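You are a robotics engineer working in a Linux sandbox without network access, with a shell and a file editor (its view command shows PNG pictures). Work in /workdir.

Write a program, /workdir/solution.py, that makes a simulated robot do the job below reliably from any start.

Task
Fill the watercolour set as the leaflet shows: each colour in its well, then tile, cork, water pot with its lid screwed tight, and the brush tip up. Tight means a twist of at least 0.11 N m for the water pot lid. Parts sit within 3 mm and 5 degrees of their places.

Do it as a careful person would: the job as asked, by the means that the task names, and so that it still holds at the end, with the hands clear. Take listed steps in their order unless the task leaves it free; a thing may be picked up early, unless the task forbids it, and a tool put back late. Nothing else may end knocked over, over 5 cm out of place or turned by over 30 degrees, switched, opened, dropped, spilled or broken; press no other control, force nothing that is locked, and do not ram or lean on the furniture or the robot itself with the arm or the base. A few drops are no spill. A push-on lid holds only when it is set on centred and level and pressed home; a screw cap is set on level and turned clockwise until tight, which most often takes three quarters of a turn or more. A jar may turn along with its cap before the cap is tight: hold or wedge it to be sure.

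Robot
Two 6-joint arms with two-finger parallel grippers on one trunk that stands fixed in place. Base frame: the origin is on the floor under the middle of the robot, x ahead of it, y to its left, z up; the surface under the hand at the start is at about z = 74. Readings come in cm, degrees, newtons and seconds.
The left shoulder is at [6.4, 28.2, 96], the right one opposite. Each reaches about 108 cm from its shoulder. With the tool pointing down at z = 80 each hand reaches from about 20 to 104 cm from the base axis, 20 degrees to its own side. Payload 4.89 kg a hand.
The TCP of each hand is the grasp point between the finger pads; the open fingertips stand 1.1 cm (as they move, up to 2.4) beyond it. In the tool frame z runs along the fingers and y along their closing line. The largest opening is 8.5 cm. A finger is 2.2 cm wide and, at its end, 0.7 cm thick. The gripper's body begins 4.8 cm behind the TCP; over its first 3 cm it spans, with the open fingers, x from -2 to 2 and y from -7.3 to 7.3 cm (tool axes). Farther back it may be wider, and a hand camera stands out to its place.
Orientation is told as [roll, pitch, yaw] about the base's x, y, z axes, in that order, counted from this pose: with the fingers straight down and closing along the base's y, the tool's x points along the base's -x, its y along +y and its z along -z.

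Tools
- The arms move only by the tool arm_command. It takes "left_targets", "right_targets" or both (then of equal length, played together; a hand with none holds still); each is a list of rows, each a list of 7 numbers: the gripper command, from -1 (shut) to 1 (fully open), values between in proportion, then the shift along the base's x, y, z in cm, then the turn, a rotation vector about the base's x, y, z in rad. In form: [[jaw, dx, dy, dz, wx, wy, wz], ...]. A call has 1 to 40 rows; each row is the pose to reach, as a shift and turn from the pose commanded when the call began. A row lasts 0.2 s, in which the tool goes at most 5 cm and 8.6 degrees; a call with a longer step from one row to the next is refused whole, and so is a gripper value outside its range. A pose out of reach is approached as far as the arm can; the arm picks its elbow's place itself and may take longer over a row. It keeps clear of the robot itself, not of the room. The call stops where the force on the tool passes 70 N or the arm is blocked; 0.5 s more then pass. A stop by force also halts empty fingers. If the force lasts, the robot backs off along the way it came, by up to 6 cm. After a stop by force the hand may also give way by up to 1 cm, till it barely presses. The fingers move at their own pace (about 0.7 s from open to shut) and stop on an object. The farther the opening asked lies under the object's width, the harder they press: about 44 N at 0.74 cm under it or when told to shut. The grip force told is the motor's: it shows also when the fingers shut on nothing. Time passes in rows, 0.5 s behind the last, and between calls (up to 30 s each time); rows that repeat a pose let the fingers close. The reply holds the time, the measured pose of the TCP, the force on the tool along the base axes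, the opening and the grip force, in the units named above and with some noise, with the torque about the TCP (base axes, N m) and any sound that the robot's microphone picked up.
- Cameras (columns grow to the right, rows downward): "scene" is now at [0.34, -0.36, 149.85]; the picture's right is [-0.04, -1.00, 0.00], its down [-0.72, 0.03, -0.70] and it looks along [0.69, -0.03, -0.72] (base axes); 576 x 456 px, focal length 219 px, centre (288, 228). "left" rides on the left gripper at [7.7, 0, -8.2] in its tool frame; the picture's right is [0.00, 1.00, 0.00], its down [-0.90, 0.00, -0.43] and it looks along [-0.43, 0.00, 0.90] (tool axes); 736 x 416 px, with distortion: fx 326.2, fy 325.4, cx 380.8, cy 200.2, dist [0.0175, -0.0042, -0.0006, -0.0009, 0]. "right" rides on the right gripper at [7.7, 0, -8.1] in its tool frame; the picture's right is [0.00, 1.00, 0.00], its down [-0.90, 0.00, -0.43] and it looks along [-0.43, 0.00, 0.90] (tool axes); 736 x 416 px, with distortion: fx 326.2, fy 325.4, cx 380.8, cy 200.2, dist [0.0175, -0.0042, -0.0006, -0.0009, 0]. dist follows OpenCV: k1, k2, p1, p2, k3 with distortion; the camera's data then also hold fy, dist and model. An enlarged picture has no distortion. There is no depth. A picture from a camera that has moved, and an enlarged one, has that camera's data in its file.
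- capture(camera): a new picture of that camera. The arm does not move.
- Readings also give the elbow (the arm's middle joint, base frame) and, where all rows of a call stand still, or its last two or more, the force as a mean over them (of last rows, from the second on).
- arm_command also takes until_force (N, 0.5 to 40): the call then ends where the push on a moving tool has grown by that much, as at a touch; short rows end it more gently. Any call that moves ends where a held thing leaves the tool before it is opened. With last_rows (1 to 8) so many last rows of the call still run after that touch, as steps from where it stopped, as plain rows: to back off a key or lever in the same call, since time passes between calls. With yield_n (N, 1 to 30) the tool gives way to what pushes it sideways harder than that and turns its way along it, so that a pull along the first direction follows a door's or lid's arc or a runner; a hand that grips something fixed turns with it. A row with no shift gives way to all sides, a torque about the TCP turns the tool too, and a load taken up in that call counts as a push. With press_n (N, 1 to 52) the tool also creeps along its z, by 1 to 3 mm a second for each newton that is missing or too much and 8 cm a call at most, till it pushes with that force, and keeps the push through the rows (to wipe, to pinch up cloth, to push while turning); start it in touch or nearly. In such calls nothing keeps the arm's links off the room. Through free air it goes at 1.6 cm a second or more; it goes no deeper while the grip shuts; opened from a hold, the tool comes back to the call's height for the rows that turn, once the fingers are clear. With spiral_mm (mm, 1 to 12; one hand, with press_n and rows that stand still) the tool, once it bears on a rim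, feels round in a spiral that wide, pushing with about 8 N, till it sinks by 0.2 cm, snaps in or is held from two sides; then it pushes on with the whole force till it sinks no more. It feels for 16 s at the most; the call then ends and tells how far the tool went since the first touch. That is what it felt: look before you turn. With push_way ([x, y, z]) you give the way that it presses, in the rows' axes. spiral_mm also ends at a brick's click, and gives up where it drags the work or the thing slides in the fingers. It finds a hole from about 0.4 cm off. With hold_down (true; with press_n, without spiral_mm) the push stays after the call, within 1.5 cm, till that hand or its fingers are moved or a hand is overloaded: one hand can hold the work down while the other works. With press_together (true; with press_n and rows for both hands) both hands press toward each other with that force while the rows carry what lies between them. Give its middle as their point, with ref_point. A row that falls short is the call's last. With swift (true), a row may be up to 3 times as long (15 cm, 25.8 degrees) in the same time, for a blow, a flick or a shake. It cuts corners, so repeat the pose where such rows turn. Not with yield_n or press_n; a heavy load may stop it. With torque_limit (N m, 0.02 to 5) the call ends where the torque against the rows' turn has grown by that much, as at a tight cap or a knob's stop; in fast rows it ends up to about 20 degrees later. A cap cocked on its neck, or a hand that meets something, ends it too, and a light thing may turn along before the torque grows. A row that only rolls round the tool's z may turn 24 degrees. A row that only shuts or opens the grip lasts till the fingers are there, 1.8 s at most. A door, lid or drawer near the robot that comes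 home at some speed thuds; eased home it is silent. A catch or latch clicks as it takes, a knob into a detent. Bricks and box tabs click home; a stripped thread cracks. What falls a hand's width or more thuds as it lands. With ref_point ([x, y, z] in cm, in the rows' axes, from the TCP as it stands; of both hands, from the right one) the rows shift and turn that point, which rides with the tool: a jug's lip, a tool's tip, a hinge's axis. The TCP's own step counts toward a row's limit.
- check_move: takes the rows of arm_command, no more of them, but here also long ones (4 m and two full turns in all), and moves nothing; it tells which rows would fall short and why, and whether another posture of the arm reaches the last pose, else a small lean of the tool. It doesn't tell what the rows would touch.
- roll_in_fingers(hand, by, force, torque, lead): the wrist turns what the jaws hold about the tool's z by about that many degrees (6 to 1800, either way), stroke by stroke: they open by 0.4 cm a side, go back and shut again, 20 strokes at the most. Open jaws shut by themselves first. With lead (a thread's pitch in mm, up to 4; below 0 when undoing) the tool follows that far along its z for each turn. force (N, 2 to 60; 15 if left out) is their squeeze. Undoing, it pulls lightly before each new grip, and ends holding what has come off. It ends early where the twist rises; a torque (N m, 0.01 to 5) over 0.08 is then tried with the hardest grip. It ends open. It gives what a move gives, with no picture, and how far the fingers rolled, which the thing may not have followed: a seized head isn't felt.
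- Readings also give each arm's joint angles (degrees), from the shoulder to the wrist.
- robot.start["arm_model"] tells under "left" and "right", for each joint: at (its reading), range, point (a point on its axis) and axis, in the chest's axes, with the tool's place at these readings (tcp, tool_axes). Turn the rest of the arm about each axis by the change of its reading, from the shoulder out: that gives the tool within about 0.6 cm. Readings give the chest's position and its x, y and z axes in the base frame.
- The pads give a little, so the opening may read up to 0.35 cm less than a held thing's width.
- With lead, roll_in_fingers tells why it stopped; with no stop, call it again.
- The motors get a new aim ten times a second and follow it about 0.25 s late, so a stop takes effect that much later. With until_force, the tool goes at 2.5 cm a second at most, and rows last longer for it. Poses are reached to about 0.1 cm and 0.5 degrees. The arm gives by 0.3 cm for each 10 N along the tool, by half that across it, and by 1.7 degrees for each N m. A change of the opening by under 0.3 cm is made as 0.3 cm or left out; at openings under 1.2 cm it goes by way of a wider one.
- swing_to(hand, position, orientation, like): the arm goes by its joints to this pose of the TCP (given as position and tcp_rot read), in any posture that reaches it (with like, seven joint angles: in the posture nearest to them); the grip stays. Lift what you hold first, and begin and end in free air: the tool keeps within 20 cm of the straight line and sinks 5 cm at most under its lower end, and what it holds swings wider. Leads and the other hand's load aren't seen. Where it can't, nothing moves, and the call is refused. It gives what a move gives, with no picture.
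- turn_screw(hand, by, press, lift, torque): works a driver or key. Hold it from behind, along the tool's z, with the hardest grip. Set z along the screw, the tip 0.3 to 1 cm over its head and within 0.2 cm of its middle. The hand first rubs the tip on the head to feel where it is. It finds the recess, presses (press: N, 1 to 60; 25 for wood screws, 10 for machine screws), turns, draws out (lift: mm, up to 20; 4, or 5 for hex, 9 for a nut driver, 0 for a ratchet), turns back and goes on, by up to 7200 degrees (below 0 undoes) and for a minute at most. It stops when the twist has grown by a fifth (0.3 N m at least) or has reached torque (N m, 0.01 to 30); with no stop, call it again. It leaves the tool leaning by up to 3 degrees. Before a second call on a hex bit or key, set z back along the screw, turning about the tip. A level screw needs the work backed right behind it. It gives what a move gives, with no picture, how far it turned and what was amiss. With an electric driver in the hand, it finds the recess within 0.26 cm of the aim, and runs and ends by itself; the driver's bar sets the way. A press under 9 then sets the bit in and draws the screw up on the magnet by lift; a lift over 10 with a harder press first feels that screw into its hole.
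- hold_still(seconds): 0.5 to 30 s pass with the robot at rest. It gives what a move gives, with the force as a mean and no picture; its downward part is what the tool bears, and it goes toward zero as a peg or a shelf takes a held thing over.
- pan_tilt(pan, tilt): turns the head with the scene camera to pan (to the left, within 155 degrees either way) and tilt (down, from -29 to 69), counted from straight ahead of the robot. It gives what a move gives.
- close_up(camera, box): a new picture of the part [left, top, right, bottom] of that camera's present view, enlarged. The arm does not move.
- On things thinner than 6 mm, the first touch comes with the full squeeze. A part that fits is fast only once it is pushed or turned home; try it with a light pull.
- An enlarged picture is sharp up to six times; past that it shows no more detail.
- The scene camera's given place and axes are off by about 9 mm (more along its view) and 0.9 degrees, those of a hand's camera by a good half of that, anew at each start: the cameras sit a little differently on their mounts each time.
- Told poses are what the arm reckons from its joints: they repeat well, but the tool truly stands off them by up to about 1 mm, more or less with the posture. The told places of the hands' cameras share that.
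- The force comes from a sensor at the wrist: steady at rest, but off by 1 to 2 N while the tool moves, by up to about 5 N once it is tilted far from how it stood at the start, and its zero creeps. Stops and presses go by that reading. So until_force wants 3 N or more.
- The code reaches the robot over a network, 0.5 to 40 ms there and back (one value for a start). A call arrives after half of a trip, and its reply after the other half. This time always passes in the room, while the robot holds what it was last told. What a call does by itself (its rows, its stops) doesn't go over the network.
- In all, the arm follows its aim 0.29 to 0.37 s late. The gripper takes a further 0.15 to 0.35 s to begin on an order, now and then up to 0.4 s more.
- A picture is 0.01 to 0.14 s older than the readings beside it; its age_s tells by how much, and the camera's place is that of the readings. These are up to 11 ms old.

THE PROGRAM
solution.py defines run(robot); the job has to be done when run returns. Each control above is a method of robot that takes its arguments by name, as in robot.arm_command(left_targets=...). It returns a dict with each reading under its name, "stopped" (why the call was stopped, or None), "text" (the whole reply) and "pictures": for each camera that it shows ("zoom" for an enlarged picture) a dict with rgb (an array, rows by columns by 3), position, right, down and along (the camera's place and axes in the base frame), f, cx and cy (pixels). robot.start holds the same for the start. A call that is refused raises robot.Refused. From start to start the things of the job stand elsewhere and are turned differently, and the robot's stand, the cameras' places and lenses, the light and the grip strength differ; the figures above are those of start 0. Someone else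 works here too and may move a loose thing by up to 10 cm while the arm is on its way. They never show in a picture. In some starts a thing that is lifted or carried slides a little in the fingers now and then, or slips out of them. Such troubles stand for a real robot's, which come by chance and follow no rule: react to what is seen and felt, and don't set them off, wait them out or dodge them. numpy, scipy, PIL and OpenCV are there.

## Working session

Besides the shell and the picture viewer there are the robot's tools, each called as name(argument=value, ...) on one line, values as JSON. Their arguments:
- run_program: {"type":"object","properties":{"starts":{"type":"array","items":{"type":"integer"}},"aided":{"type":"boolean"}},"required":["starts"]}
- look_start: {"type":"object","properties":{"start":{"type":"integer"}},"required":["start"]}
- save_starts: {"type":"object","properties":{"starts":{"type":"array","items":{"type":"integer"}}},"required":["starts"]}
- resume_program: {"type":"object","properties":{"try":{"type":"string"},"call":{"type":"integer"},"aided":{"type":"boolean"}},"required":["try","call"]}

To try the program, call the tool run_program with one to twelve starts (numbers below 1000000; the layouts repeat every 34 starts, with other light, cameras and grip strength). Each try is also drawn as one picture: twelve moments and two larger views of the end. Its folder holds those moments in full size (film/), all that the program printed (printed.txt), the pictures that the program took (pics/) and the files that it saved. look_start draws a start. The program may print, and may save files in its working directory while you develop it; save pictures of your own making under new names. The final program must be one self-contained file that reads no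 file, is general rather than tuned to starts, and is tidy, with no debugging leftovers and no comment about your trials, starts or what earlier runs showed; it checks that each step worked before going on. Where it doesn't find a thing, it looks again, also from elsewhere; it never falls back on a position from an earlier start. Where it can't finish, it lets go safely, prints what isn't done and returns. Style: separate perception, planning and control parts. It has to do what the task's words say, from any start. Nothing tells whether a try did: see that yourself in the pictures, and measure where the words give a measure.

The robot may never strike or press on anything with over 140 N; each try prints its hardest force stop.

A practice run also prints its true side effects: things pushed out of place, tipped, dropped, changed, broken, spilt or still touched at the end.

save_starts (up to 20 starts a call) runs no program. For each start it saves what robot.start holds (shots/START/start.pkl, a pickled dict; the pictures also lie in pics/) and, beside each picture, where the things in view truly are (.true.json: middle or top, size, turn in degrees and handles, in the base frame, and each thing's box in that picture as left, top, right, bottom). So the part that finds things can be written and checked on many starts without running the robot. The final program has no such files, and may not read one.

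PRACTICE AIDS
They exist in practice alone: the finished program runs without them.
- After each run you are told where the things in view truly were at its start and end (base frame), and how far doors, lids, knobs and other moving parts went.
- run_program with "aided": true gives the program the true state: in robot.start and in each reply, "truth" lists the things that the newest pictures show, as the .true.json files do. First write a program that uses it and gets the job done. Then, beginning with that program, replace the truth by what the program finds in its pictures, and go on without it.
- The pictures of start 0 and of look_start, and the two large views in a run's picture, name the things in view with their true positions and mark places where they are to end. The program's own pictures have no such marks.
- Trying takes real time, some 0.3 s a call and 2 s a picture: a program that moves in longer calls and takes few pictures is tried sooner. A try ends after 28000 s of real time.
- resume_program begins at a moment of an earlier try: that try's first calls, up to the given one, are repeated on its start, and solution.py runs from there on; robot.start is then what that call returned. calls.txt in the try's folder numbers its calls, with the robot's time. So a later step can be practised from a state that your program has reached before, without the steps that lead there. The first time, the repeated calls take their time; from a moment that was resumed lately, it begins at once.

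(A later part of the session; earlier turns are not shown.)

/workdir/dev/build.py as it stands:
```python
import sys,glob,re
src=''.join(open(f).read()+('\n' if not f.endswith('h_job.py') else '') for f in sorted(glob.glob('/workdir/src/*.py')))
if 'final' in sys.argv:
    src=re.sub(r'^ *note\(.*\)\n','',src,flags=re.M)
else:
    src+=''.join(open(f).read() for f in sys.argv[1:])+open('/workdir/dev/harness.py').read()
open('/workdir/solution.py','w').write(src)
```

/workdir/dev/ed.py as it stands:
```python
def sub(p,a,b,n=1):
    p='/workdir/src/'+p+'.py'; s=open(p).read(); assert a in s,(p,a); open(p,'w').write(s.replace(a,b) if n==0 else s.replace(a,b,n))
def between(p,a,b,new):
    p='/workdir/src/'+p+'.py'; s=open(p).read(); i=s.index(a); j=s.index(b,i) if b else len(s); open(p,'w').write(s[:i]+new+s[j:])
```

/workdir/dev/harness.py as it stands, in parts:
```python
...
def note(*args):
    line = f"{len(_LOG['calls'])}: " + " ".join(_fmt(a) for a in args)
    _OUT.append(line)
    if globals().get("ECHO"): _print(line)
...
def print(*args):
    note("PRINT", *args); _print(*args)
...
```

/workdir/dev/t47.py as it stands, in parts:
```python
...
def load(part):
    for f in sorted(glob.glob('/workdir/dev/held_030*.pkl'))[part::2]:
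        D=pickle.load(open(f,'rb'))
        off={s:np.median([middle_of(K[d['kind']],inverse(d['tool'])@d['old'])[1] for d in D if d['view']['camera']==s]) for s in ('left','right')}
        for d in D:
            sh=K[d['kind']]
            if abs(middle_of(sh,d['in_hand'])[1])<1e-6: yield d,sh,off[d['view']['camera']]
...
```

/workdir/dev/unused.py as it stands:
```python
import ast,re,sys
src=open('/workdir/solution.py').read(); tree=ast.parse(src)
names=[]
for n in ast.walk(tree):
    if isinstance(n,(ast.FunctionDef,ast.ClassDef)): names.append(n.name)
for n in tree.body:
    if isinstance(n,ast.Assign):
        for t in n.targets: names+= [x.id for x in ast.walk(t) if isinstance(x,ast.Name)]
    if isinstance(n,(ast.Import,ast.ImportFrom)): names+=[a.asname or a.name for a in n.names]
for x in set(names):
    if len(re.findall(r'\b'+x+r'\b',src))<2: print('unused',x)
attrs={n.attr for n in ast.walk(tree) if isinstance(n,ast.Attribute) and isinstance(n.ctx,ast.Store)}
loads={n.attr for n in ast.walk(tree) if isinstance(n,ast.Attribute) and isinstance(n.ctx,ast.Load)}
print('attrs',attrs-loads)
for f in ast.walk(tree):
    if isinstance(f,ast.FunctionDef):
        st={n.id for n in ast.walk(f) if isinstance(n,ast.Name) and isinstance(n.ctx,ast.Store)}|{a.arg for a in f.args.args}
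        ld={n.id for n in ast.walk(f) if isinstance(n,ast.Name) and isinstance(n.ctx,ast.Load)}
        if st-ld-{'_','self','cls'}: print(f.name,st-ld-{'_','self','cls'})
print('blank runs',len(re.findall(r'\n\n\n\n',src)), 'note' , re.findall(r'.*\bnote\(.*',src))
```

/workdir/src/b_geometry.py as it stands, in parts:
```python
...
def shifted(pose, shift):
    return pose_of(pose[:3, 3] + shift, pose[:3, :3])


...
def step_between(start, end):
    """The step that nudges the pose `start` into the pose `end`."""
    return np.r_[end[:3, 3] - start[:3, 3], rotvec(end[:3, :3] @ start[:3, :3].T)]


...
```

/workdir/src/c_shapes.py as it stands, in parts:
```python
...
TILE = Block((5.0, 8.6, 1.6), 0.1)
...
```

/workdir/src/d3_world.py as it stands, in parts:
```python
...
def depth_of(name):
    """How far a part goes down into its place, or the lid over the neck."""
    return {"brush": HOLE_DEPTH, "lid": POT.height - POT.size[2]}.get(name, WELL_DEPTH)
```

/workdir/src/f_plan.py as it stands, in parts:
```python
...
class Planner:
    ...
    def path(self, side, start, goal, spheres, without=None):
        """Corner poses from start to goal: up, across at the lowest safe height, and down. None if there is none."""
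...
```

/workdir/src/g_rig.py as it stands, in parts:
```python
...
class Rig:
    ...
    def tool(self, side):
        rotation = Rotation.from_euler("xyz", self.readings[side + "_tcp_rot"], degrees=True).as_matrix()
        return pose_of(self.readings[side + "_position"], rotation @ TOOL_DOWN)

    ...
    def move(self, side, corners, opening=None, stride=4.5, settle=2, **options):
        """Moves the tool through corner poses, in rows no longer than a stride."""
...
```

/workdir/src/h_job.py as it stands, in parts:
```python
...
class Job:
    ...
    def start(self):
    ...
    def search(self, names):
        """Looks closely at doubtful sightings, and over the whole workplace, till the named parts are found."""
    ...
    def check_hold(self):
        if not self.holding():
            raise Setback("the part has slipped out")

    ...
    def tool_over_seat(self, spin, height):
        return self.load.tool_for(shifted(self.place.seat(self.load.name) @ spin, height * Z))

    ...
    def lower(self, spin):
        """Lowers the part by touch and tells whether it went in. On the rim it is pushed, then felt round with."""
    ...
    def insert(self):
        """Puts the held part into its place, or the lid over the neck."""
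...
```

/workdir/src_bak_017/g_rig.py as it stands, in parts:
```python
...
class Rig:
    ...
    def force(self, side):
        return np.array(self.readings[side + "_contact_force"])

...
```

```bash
cd /workdir && python3 - <<'EOF'
import glob,re
import numpy as np
rows=[];downs={}
for f in sorted(glob.glob('runs/0[123]*/notes.txt')):
    if int(f[5:8])<17 or int(f[5:8]) in (26,27,28): continue
    L=open(f).read().split('\n'); name=None
    for i,l in enumerate(L):
        m=re.match(r'\d+: transfer (\w+) (\w+)',l)
        if m: name=m.group(1); side=m.group(2)
        if re.match(r'\d+: down ',l):
            z=float(re.search(r'\] \[(\S+) (\S+) (\S+)mm',l).group(3)); zs=[z]; res='?'
            for k in L[i+1:i+12]:
                if ' spiral ' in k[:14]: zs.append(float(re.search(r'\] \[(\S+) (\S+) (\S+)mm',k).group(3)))
                if re.match(r'\d+: seated',k): res=k.split(':',1)[1][:40]; 
                if 'PRINT' in k: res+=' '+k[:70]; break
                if re.match(r'\d+: (in hand|stroke|inspect)',k): res+=' '+k.split()[1]; break
            kind=name if name in('tile','cork','pot','lid','brush') else 'pan'
            downs.setdefault(kind,[]).append(z)
            if (len(zs)>1 and kind not in('brush',)) or 'PRINT' in res: print(f[5:-10],name,side,zs,res)
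for k,v in downs.items():
    v=np.array(v); print(k,len(v),np.percentile(v,[0,10,50,90,97,100]).round(1), np.histogram(v,[-5,1,2,3,3.5,4.2,5,6,30])[0])
EOF
```

```text
017_start41 brush right [0.8]  seated brush 0.80 0.87 [-0.7 0.2 -0.0mm 344: PRINT The set is filled.
017_start43 blue right [6.2, 2.0]  seated blue 0.90 0.90 [0.6 0.4 0.1mm -0 inspect
017_start43 tile left [6.6, 1.9]  seated tile 0.94 0.91 [0.2 0.7 0.3mm -0 inspect
017_start43 lid right [10.5, 4.3] ? stroke
017_start43 brush right [-0.8]  seated brush 0.88 0.89 [-0.1 0.4 -0.1mm 352: PRINT The set is filled.
017_start47 brush right [0.7]  seated brush 0.84 0.91 [0.1 0.1 -0.1mm  360: PRINT The set is filled.
018_start104 orange left [7.5, 7.2, 2.7]  seated orange 0.98 0.98 [-0.1 0.4 0.0mm inspect
018_start104 cork right [4.4, -0.4]  seated cork 0.83 0.93 [0.5 0.2 0.0mm 0. inspect
018_start104 lid right [11.0, 10.7, 5.0] ? stroke
018_start104 brush right [0.9]  seated brush 0.89 0.92 [-0.8 -0.2 -0.1m 371: PRINT The set is filled.
018_start105 tile left [6.8, 1.3]  seated tile 0.95 0.94 [0.4 0.2 0.4mm -0 inspect
018_start105 brush right [0.3]  seated brush 0.81 0.88 [-0.7 -0.0 -0.1m 353: PRINT The set is filled.
018_start106 tile left [6.2, 2.3]  seated tile 0.92 0.92 [0.2 -0.1 0.5mm - inspect
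018_start106 brush right [-0.2]  seated brush 0.88 0.89 [-0.6 0.5 -0.1mm 379: PRINT The set is filled.
018_start107 blue right [5.6, 1.8]  seated blue 0.89 1.00 [-0.5 -0.3 0.1mm  inspect
018_start107 lid right [11.2, 5.2] ? stroke
018_start107 brush right [0.4]  seated brush 0.86 0.90 [0.2 0.4 0.0mm - 446: PRINT The set is filled.
018_start112 purple right [6.3, 3.0]  seated purple 0.91 0.91 [0.4 -0.4 0.1mm inspect
018_start112 lid right [10.4, 4.6] ? stroke
018_start112 brush right [16.8, 0.6]  seated brush 0.80 0.87 [-0.0 0.3 -0.1mm 384: PRINT The set is filled.
019_start108 tile left [6.4, 2.1]  seated tile 0.95 0.95 [0.0 -0.3 0.4mm - inspect
019_start108 lid right [10.1, 4.9] ? stroke
019_start108 brush right [-0.3]  seated brush 0.91 0.91 [-0.1 0.4 -0.0mm 396: PRINT The set is filled.
019_start113 lid right [10.4, 3.7] ? stroke
019_start113 brush right [-0.2]  seated brush 0.75 0.86 [-0.7 0.2 -0.1mm 339: PRINT The set is filled.
019_start116 brush right [16.6, -0.1]  seated brush 0.84 0.87 [-0.8 0.4 -0.1mm 380: PRINT The set is filled.
019_start117 tile left [7.1, 1.5]  seated tile 0.89 0.88 [0.3 -0.2 0.6mm - inspect
019_start117 lid right [10.4, 10.2, 4.0] ? stroke
019_start117 brush right [-0.3]  seated brush 0.86 0.94 [0.0 0.2 -0.1mm  385: PRINT The set is filled.
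019_start118 brush right [0.3]  seated brush 0.86 0.91 [-0.2 0.2 -0.1mm 358: PRINT The set is filled.
019_start119 tile left [5.8, 3.6]  seated tile 0.95 0.93 [0.2 -0.3 0.4mm - inspect
019_start119 lid right [10.1, 9.9, 3.8] ? stroke
019_start119 brush right [-0.5]  seated brush 0.87 0.95 [0.3 -0.1 -0.0mm 390: PRINT The set is filled.
020_start120 lid right [9.7, 6.6, 3.9] ? stroke
020_start120 brush right [18.1, 18.0, 0.4]  seated brush 0.86 0.94 [-0.4 -0.2 -0.0m 375: PRINT The set is filled.
020_start121 pink right [7.0, 1.3]  seated pink 0.93 0.85 [0.6 -0.3 0.1mm - inspect
020_start121 tile left [6.8, 2.2]  seated tile 0.92 0.91 [-0.1 -0.3 0.4mm  inspect
020_start121 lid right [9.9, 9.2, 4.0] ? stroke
020_start121 brush right [-1.4]  seated brush 0.81 0.90 [-0.1 0.6 -0.2mm 369: PRINT The set is filled.
020_start123 brush right [0.9]  seated brush 0.83 0.92 [-0.7 0.3 -0.0mm 330: PRINT The set is filled.
020_start124 lid right [11.2, 11.0, 4.9] ? stroke
020_start124 brush right [1.4]  seated brush 0.83 0.85 [-0.7 0.3 -0.0mm 365: PRINT The set is filled.
020_start125 tile left [5.9, 2.6]  seated tile 0.97 0.96 [-0.3 -0.2 0.5mm  inspect
020_start125 lid right [10.7, 10.4, 4.0] ? stroke
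020_start125 brush right [0.7]  seated brush 0.86 0.88 [-0.7 0.2 0.0mm  382: PRINT The set is filled.
020_start126 lid right [10.4, 10.3, 4.4] ? stroke
020_start126 brush right [0.6]  seated brush 0.85 0.95 [-0.4 0.5 0.0mm  345: PRINT The set is filled.
020_start128 tile left [5.8, 1.6]  seated tile 0.94 0.94 [0.1 -0.3 0.5mm - inspect
020_start128 lid right [10.8, 10.5, 4.3] ? stroke
020_start128 brush right [5.9]  seated brush 0.79 0.80 [0.2 0.1 -0.1mm  360: PRINT The set is filled.
021_start129 tile left [5.6, 1.5]  seated tile 0.95 0.96 [0.4 -0.2 0.4mm - inspect
021_start129 brush right [0.1]  seated brush 0.88 0.91 [-0.8 0.3 -0.0mm 366: PRINT The set is filled.
021_start130 lid right [10.7, 4.6] ? stroke
021_start130 brush right [0.0]  seated brush 0.84 0.93 [-0.4 0.5 -0.0mm 347: PRINT The set is filled.
021_start131 lid right [10.3, 3.9] ? stroke
021_start131 brush right [0.1]  seated brush 0.83 0.94 [-0.6 -0.3 -0.1m 356: PRINT The set is filled.
021_start132 green right [5.3, 1.6]  seated green 0.97 0.97 [0.6 -0.2 -0.0mm inspect
021_start132 lid right [9.5, 3.7] ? stroke
021_start132 brush right [-0.9]  seated brush 0.84 0.89 [-0.6 0.5 -0.1mm 382: PRINT The set is filled.
021_start133 tile left [6.6, 6.3, 1.3]  seated tile 0.95 0.96 [-0.2 -0.1 0.5mm  inspect
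021_start133 pot right [5.6, 0.3]  seated pot 0.94 0.95 [0.3 -0.0 0.2mm 0. inspect
021_start133 lid right [10.7, 10.4, 4.1] ? stroke
021_start133 brush right [-1.7]  seated brush 0.82 0.86 [-0.4 0.4 -0.0mm 347: PRINT The set is filled.
021_start134 lid right [10.3, 4.2] ? stroke
021_start134 brush right [12.0, -1.2]  seated brush 0.82 0.87 [-0.5 0.5 -0.0mm 402: PRINT The set is filled.
021_start135 yellow right [6.4, 2.1]  seated yellow 0.92 0.91 [0.4 0.6 0.1mm  inspect
021_start135 green right [8.1, 8.0, 2.7]  seated green 0.99 0.99 [-0.5 -0.3 0.1mm inspect
021_start135 tile right [6.4, 1.5]  seated tile 0.97 0.97 [0.4 0.3 0.4mm 0. inspect
021_start135 brush right [0.1]  seated brush 0.84 0.87 [-0.1 0.0 -0.1mm 342: PRINT The set is filled.
022_start122 red right [10.8, 10.6, 3.8]  seated red 0.91 0.95 [-0.2 0.1 0.1mm -0 inspect
022_start122 tile right [6.0, 0.9]  seated tile 0.99 0.99 [0.5 -0.6 0.3mm 0 inspect
022_start122 lid right [9.3, 9.1, 3.3] ? stroke
022_start122 brush right [14.7, -1.8]  seated brush 0.84 0.93 [0.7 0.0 0.0mm 0 360: PRINT The set is filled.
022_start136 lid right [10.8, 6.0] ? stroke
022_start136 brush right [1.1]  seated brush 0.78 0.85 [-0.5 0.6 -0.0mm 341: PRINT The set is filled.
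022_start137 brush right [-1.4]  seated brush 0.82 0.88 [-0.5 0.0 -0.2mm 364: PRINT The set is filled.
022_start138 yellow right [7.0, 1.6]  seated yellow 0.95 0.86 [-0.3 -0.2 0.1m inspect
022_start138 lid right [10.2, 3.9] ? stroke
022_start138 brush right [0.8]  seated brush 0.80 0.85 [-0.5 0.3 -0.1mm 369: PRINT The set is filled.
022_start139 pot right [6.2, 0.4]  seated pot 0.95 0.95 [0.3 0.3 0.2mm 0.0 inspect
022_start139 lid right [10.3, 4.5] ? stroke
022_start139 brush right [-0.7]  seated brush 0.89 0.90 [-0.6 0.4 -0.0mm 350: PRINT The set is filled.
022_start140 orange left [7.2, 2.6]  seated orange 0.98 0.98 [0.6 0.1 0.0mm  inspect
022_start140 tile left [7.8, 7.4, 2.8]  seated tile 0.97 0.98 [0.0 0.6 0.4mm -0 inspect
022_start140 brush right [15.5, 7.4, -0.6]  seated brush 0.83 0.91 [-0.0 0.0 -0.1mm 348: PRINT The set is filled.
022_start144 teal right [5.9, 2.2]  seated teal 0.97 1.00 [-0.4 -0.3 -0.0mm inspect
022_start144 lid right [10.4, 9.8, 4.4] ? stroke
022_start144 brush right [2.2]  seated brush 0.82 0.89 [-0.2 -0.0 -0.1m 360: PRINT The set is filled.
022_start145 tile left [6.5, 1.7]  seated tile 0.93 0.93 [0.2 0.0 0.5mm -0 inspect
022_start145 brush right [-0.5]  seated brush 0.80 0.88 [-0.7 0.5 -0.1mm 437: PRINT The set is filled.
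030_start3002 tile left [6.7, 1.9]  seated tile 0.96 0.95 [-0.0 -0.1 0.4mm  inspect
030_start3002 lid right [10.9, 10.6, 5.7] ? stroke
030_start3002 brush right [-1.3]  seated brush 0.85 0.94 [-0.7 0.6 -0.1mm 376: PRINT The set is filled.
030_start3009 purple right [6.3, 1.7]  seated purple 0.89 0.92 [0.0 0.2 0.1mm  inspect
030_start3009 tile left [6.2, 1.5]  seated tile 0.98 0.98 [-0.4 -0.2 0.3mm  inspect
030_start3009 cork left [4.5, 0.3]  seated cork 0.98 0.97 [0.0 -0.4 -0.1mm  inspect
030_start3009 lid right [10.6, 10.3, 5.2] ? stroke
030_start3009 brush right [-2.3]  seated brush 0.77 0.83 [-0.3 0.1 -0.1mm 342: PRINT The set is filled.
030_start3011 tile left [5.0, 2.6]  seated tile 0.97 0.96 [-0.4 -0.0 0.3mm  inspect
030_start3011 lid right [7.6, 7.4, 2.1] ? stroke
030_start3011 brush right [-1.3]  seated brush 0.81 0.90 [-0.5 0.1 -0.2mm 339: PRINT The set is filled.
030_start3012 lid right [11.1, 10.4, 4.7] ? stroke
030_start3012 brush right [18.8, 1.1]  seated brush 0.75 0.84 [0.9 -0.6 0.0mm  406: PRINT The set is filled.
030_start3013 red right [5.5, 1.6]  seated red 0.83 0.83 [0.4 -0.2 0.0mm -0 inspect
030_start3013 tile left [5.0, 1.7]  seated tile 0.97 0.97 [0.4 -0.3 0.3mm - inspect
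030_start3013 brush right [15.0, -1.7]  seated brush 0.84 0.87 [-0.1 0.3 -0.1mm 336: PRINT The set is filled.
030_start3014 tile left [6.0, 2.2]  seated tile 0.98 0.98 [-0.5 -0.2 0.4mm  inspect
030_start3014 lid right [9.9, 7.4, 3.9] ? stroke
030_start3014 brush right [-1.4]  seated brush 0.78 0.84 [-0.2 0.4 -0.1mm 334: PRINT The set is filled.
030_start3015 tile left [6.7, 5.6, 2.5]  seated tile 0.95 0.95 [-0.4 0.3 0.5mm - inspect
030_start3015 lid right [10.6, 10.0, 4.1] ? stroke
030_start3015 brush right [-0.4]  seated brush 0.88 0.91 [-0.1 0.2 0.0mm  362: PRINT The set is filled.
030_start3016 yellow right [6.0, 3.4]  seated yellow 0.97 0.81 [0.4 -0.2 0.2mm inspect
030_start3016 tile left [7.0, 2.2]  seated tile 0.91 0.90 [0.2 -0.3 0.6mm - inspect
030_start3016 lid right [10.7, 5.0] ? stroke
030_start3016 brush right [-0.3]  seated brush 0.88 0.87 [0.3 0.3 -0.1mm  415: PRINT The set is filled.
030_start3017 tile left [6.6, 2.3]  seated tile 0.98 0.97 [-0.4 -0.2 0.6mm  inspect
030_start3017 brush right [0.8]  seated brush 0.79 0.85 [-0.3 0.5 -0.1mm 367: PRINT The set is filled.
030_start3018 lid right [9.9, 3.8] ? stroke
030_start3018 brush right [-0.8]  seated brush 0.84 0.85 [0.1 0.3 -0.1mm  355: PRINT The set is filled.
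030_start3019 brush right [0.3]  seated brush 0.88 0.89 [-0.7 -0.2 -0.0m 346: PRINT The set is filled.
030_start3020 brush right [16.3, 0.1]  seated brush 0.84 0.90 [-0.5 0.7 -0.0mm 370: PRINT The set is filled.
031_start3021 lid right [10.2, 8.3, 4.0] ? stroke
031_start3021 brush right [-0.9]  seated brush 0.81 0.87 [0.0 0.2 -0.1mm  415: PRINT The set is filled.
031_start3022 tile left [5.3, 0.4]  seated tile 0.92 0.92 [-0.1 -0.2 0.4mm  inspect
031_start3022 pot right [5.2, -0.2]  seated pot 0.90 0.90 [0.3 0.4 0.1mm 0.0 inspect
031_start3022 lid right [9.8, 4.7] ? stroke
031_start3022 brush right [0.5]  seated brush 0.85 0.85 [0.3 0.6 -0.0mm  357: PRINT The set is filled.
031_start3023 tile left [5.8, 1.3]  seated tile 0.92 0.92 [0.4 0.2 0.6mm -0 inspect
031_start3023 brush right [-1.0]  seated brush 0.85 0.91 [-0.6 0.5 -0.0mm 344: PRINT The set is filled.
031_start3024 tile left [6.5, 1.9]  seated tile 0.98 0.98 [0.4 -0.3 0.4mm - inspect
031_start3024 lid right [10.1, 4.5] ? stroke
031_start3024 brush right [16.0, -0.7]  seated brush 0.82 0.86 [0.0 0.5 -0.1mm  376: PRINT The set is filled.
031_start3025 brush right [-0.2]  seated brush 0.83 0.85 [-0.7 -0.0 -0.1m 354: PRINT The set is filled.
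031_start3026 tile left [6.6, 0.5]  seated tile 0.93 0.92 [0.4 0.4 0.4mm -0 inspect
031_start3026 lid right [10.6, 10.2, 4.5] ? stroke
031_start3026 brush right [4.7]  seated brush 0.80 0.83 [-0.1 -0.0 -0.1m 361: PRINT The set is filled.
031_start3027 pink right [5.5, 1.8]  seated pink 1.00 0.85 [-0.3 -0.1 0.1mm  inspect
031_start3027 tile left [6.1, 1.9]  seated tile 0.99 0.99 [-0.3 -0.3 0.4mm  inspect
031_start3027 lid right [11.2, 4.9] ? stroke
031_start3027 brush right [16.7, 0.1]  seated brush 0.76 0.89 [-0.2 0.6 -0.1mm 368: PRINT The set is filled.
031_start3028 purple right [6.7, 1.5]  seated purple 0.89 0.89 [0.5 0.1 0.1mm  inspect
031_start3028 tile left [7.7, 3.9]  seated tile 0.47 0.61 [-0.8 -0.6 0.0mm  268: PRINT tile: the part doesn't sit in its place; looking again
031_start3028 tile left [8.1, 4.0]  seated tile 0.50 0.66 [0.7 -0.6 0.0mm - 296: PRINT tile: the part doesn't sit in its place; looking again
031_start3028 lid right [10.4, 4.8] ? stroke
031_start3028 brush right [0.2]  seated brush 0.86 0.85 [-0.0 0.3 -0.1mm 419: PRINT The set is filled.
031_start3029 lid right [10.5, 10.2, 4.6] ? stroke
031_start3029 brush right [1.9]  seated brush 0.82 0.89 [-0.1 0.4 -0.1mm 385: PRINT The set is filled.
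031_start3030 lid right [11.4, 4.8] ? stroke
031_start3030 brush right [1.8]  seated brush 0.87 0.86 [-0.6 0.4 -0.0mm 344: PRINT The set is filled.
031_start3031 tile left [6.7, 2.3]  seated tile 0.95 0.94 [-0.4 -0.2 0.4mm  inspect
031_start3031 lid right [9.8, 3.9] ? stroke
031_start3031 brush right [-0.4]  seated brush 0.84 0.86 [-0.2 0.4 -0.0mm 397: PRINT The set is filled.
031_start3032 cork left [4.2, -0.7]  seated cork 0.84 0.84 [-0.1 0.5 -0.1mm  inspect
031_start3032 lid right [11.2, 8.5, 4.9] ? stroke
031_start3032 brush right [0.3]  seated brush 0.82 0.87 [-0.7 0.2 -0.0mm 355: PRINT The set is filled.
pan 718 [-0.6  1.   2.   2.7  3.4 10.8] [ 65 265 350  16   5   0   5  12]
tile 62 [0.3 1.6 4.4 6.8 7.7 8.1] [ 1 13 16  0  1  0  8 23]
cork 60 [-1.  -0.6 -0.1  3.5  4.2  4.5] [48  0  2  4  3  3  0  0]
pot 60 [-0.4 -0.   0.3  0.7  5.3  6.2] [57  0  0  0  0  0  2  1]
lid 60 [ 3.6  4.2 10.1 11.  11.2 11.4] [ 0  0  0  0  4 12  2 42]
brush 60 [-2.3 -1.3  0.3 16.  17.1 18.8] [42  4  1  0  0  1  1 11]
```

```bash
cd /workdir && sed -n 262,269p runs/031_start3028/calls.txt | cut -c1-200; python3 - <<'EOF'
import pickle
L=pickle.load(open('/workdir/runs/031_start3028/log.pkl','rb'))['calls']
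for i in (263,264,265,266):
    n,k,r=L[i]; print(i+1,n,{a:(b if 'targets' not in a else (len(b),b[-1])) for a,b in k.items()},r.get('left_position'))
EOF
cat > solution.py <<'EOF'
def run(robot):
    jaw = 2 * (5.0 - 0.74) / 8.5 - 1
    print(robot.start["left_position"], robot.start["left_grip_width"])
    r = robot.arm_command(left_targets=[[JAW, 0, 0, 0, 0, 0, 0]] * 15, press_n=8.0, push_way=[0.0, 0.0, -1.0], spiral_mm=3.0)
    print(r["left_position"], r["stopped"], r["left_contact_force"])
    print([l for l in r["text"].split("\n") if not l.startswith(("left_", "right_", "chest", "head"))])
    r = robot.arm_command(left_targets=[[2 * 5.8 / 8.5 - 1, 0, 0, 0, 0, 0, 0]] * 3)
    r = robot.arm_command(left_targets=[[2 * 5.8 / 8.5 - 1, 0, 0, k, 0, 0, 0] for k in (1, 2, 3, 4, 5, 5)])
    robot.capture(camera="left")
EOF
grep -n "^SQUEEZE\|^RELEASE\|^MAX_OPENING" src/*.py
```

```text
262 489.6 s arm_command
263 489.6 s capture
264 492.9 s arm_command
265 496.5 s arm_command
266 498.6 s arm_command
267 500.2 s arm_command
268 500.2 s capture
269 501.8 s arm_command
264 arm_command {'left_targets': (20, [-0.03755868544600938, -0.030416523503205894, -0.0357025090153531, -2.0043899968133303, 0.000514975126482948, -0.0013102193273690748, -0.0022645949509493427]), 'until_force': 4.0} [69.01, -8.93, 79.72]
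265 arm_command {'left_targets': (15, [-0.03755868544600938, 0.0, 0.0, 0.0, 0.0, 0.0, 0.0]), 'press_n': 8.0, 'push_way': [0.0, 0.0, -1.0]} [69.04, -8.9, 79.34]
266 arm_command {'left_targets': (3, [0.3380281690140847, 0.0, 0.0, 0.0, 0.0, 0.0, 0.0])} [69.04, -8.9, 79.34]
267 arm_command {'left_targets': (5, [0.3380281690140847, 0.00019190459009621463, 0.03665074200067053, 3.49980809277929, 0.0, 0.0, 0.0])} [68.97, -8.85, 82.43]
src/e_kin.py:6:MAX_OPENING = 8.52
src/e_kin.py:7:RELEASE = 0.7           # how much wider than a part the jaws open to let go of it in its place
src/e_kin.py:8:SQUEEZE = 0.9           # how much narrower than a part they are told to shut
```

```bash
cd /workdir && sed -i 's/JAW/-0.03755868544600938/' solution.py
```

```text
(no output)
```

resume_program(try="031_start3028", call=265)

```text
start 3028: the program ran to its end; ended at 508 s after 4 calls; force stops 0; side effects: none; picture: runs/032_start3028/film.png
truly, at the start (base frame, cm): pan holder middle [74.6, -17.0, 76.0], turned -90.0 degrees; yellow paint pan middle [61.5, -30.8, 75.3], turned -8.0 degrees; orange paint pan middle [86.0, 7.3, 75.7], turned -112.0 degrees; red paint pan middle [92.8, -51.9, 75.7], turned 73.0 degrees; pink paint pan middle [61.8, 7.0, 75.4], turned -78.0 degrees; purple paint pan middle [64.0, -44.8, 75.7], turned 46.0 degrees; blue paint pan middle [61.3, 14.0, 75.3], turned -98.0 degrees; teal paint pan middle [81.3, 1.4, 75.7], turned 15.0 degrees; green paint pan middle [51.2, -38.8, 74.8], turned 130.0 degrees; brown paint pan middle [94.9, 8.7, 75.2], turned -175.0 degrees; beige paint pan middle [85.8, -59.3, 74.8], turned -72.0 degrees; grey paint pan middle [88.7, -35.6, 75.7], turned -132.0 degrees; black paint pan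 middle [72.4, 24.4, 75.3], turned 57.0 degrees; mixing tile middle [89.7, 16.7, 75.7], turned 173.0 degrees; cork dabbing block middle [89.9, -5.8, 76.0], turned 48.0 degrees; square water pot middle [76.9, -59.2, 76.6], turned -32.0 degrees
truly, at the end (base frame, cm): pan holder middle [74.6, -17.1, 76.0], turned -90.0 degrees; yellow paint pan middle [81.0, -6.1, 77.2], turned 90.0 degrees; orange paint pan middle [81.0, -10.5, 77.2], turned -90.0 degrees; red paint pan middle [81.1, -14.9, 77.2], turned 90.0 degrees; pink paint pan middle [81.0, -19.2, 77.2], turned -90.0 degrees; purple paint pan middle [81.1, -23.7, 77.2], turned 90.0 degrees; blue paint pan middle [81.1, -28.1, 77.2], turned -90.0 degrees; teal paint pan middle [75.4, -6.1, 77.2], turned -90.0 degrees; green paint pan middle [75.4, -10.5, 77.2], turned 90.0 degrees; brown paint pan middle [75.4, -14.9, 77.2], turned 90.0 degrees; beige paint pan middle [75.4, -19.3, 77.2], turned -90.0 degrees; grey paint pan middle [75.5, -23.7, 77.2], turned -90.0 degrees; black paint pan middle [75.5, -28.1, 77.2], turned 90.0 degrees; mixing tile middle [69.0, -8.9, 77.2], turned 90.0 degrees; cork dabbing block middle [89.9, -5.8, 76.0], turned 48.0 degrees; square water pot middle [76.9, -59.2, 76.6], turned -32.0 degrees
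[69.04, -8.88, 79.33] 5.0
[68.98, -8.86, 79.23] stopped in row 15 (left hand): it sank and bears again, or is held from two sides; the commanded pose is now the measured one [-0.5, -1.7, 0.6]
['clock: 504.6', "left joints allow a turn about the tool's z of: [110.0, -230.0]", 'the left tool went since the first touch: [-0.03, 0.02, -0.13]', 'stopped in row 15 (left hand): it sank and bears again, or is held from two sides; the commanded pose is now the measured one']
```

```bash
cd /workdir && cat > /tmp/e2.py <<'EOF'
import sys; sys.path.insert(0,'/workdir/dev')
from ed import *
between('h_job','    def lower(self, spin):','    def insert(self):','''    def lower(self, spin):
        """Lowers the part by touch and tells whether it went in. On the rim it is pushed, then felt round with.

        The long tile can pitch between the pads and go down at one end alone, so it is felt round with sooner.
        """
        rig, side, depth = self.rig, self.load.side, depth_of(self.load.name)
        seated, rim = self.tool_over_seat(spin, 0), min(0.6 * depth, 0.7)

        def higher_than(height):
            self.check_hold()
            return rig.tool(side)[2, 3] - seated[2, 3] > height

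        way = [shifted(seated, height * Z) for height in (depth + 0.6, -0.3)]
        rig.move(side, way, stride=0.12, settle=1, until_force=4.0)
        note("down", rig.force(side), step_between(seated, rig.tool(side)))
        for limit, search in ((rim, {}), (0.3 if self.load.shape is TILE else rim, {"spiral_mm": 3.0})):
            if higher_than(limit):
                rig.move(side, [], settle=15, press_n=8.0, push_way=[0.0, 0.0, -1.0], **search)
                note("spiral", search, rig.force(side), step_between(seated, rig.tool(side)))
        return not higher_than(rim)

''')
EOF
python3 /tmp/e2.py && python3 dev/build.py final && python3 dev/unused.py; awk 'length>120' solution.py; grep -n "open(\|pickle\|note(\|import " solution.py; python3 -m py_compile solution.py && md5sum solution.py && wc -l solution.py; grep -n "#" solution.py | grep -v -- "-----" ; python3 dev/ends.py 031; python3 dev/lidh.py 031
```

```text
attrs set()
blank runs 0 note []
9:import functools
10:import itertools
12:import cv2
13:import numpy as np
14:from scipy.optimize import least_squares, linear_sum_assignment
15:from scipy.spatial.transform import Rotation
e522093881c06776e7a9857e47ae03b5  solution.py
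2429 solution.py
18:# The job. The holder's frame has x toward its back row and y to the left; lengths are in cm.
28:# Each paint as it shows beside the white of its pan.
45:# Geometry. Poses are 4 x 4 matrices; lengths are in cm.
162:# Perception: shapes, and the edges that they show to a camera
413:# Perception: pictures, and fitting a shape's pose to the edges in them
630:# Perception: finding things with no guess, naming the paints, calibrating the cameras
875:    # The arm's postures disagree by about a millimetre, so each view is judged after a small refit of its own.
971:# What is known about the workplace
1172:# Planning
1176:RELEASE = 0.7           # how much wider than a part the jaws open to let go of it in its place
1177:SQUEEZE = 0.9           # how much narrower than a part they are told to shut
1178:STAND_OFF = 3.5         # the length of the straight way along the tool to and from a part
1179:GIVE = 0.15             # how much of the planned clearance a real grip may use up
1180:LID_GRIP_HEIGHT = 0.3   # the fingertips over the lid's lower edge
1181:LID_STROKE = 150        # degrees that the wrist turns to either side while screwing
1182:LID_PRESS = 4.0         # newtons on the lid while it turns
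1183:DRAG_PRESS = 5.0        # newtons on a part while the shut fingers drag it
1184:DEAD_END = 100.0        # the cost of a stop from which a part can't go straight into its place
1721:# Control: the robot's arms and cameras
1877:# Control: the job, step by step
1903:    # Moving about
1936:    # Getting to know the workplace
2049:    # Taking a part
2137:    # Putting a part down
2171:    # Putting a part into its place
2259:    # The lid
2308:    # The whole job
031 3021:+0.4mm(0.99) 3022:+0.5mm(0.96) 3023:+0.3mm(0.96) 3024:+0.2mm(0.96) 3025:+0.6mm(0.96) 3026:+0.5mm(0.96) 3027:+0.0mm(0.96) 3028:+0.4mm(0.98) 3029:+0.5mm(0.98) 3030:+0.3mm(0.98) 3031:+0.7mm(0.98) 3032:+0.4mm(0.95)
```

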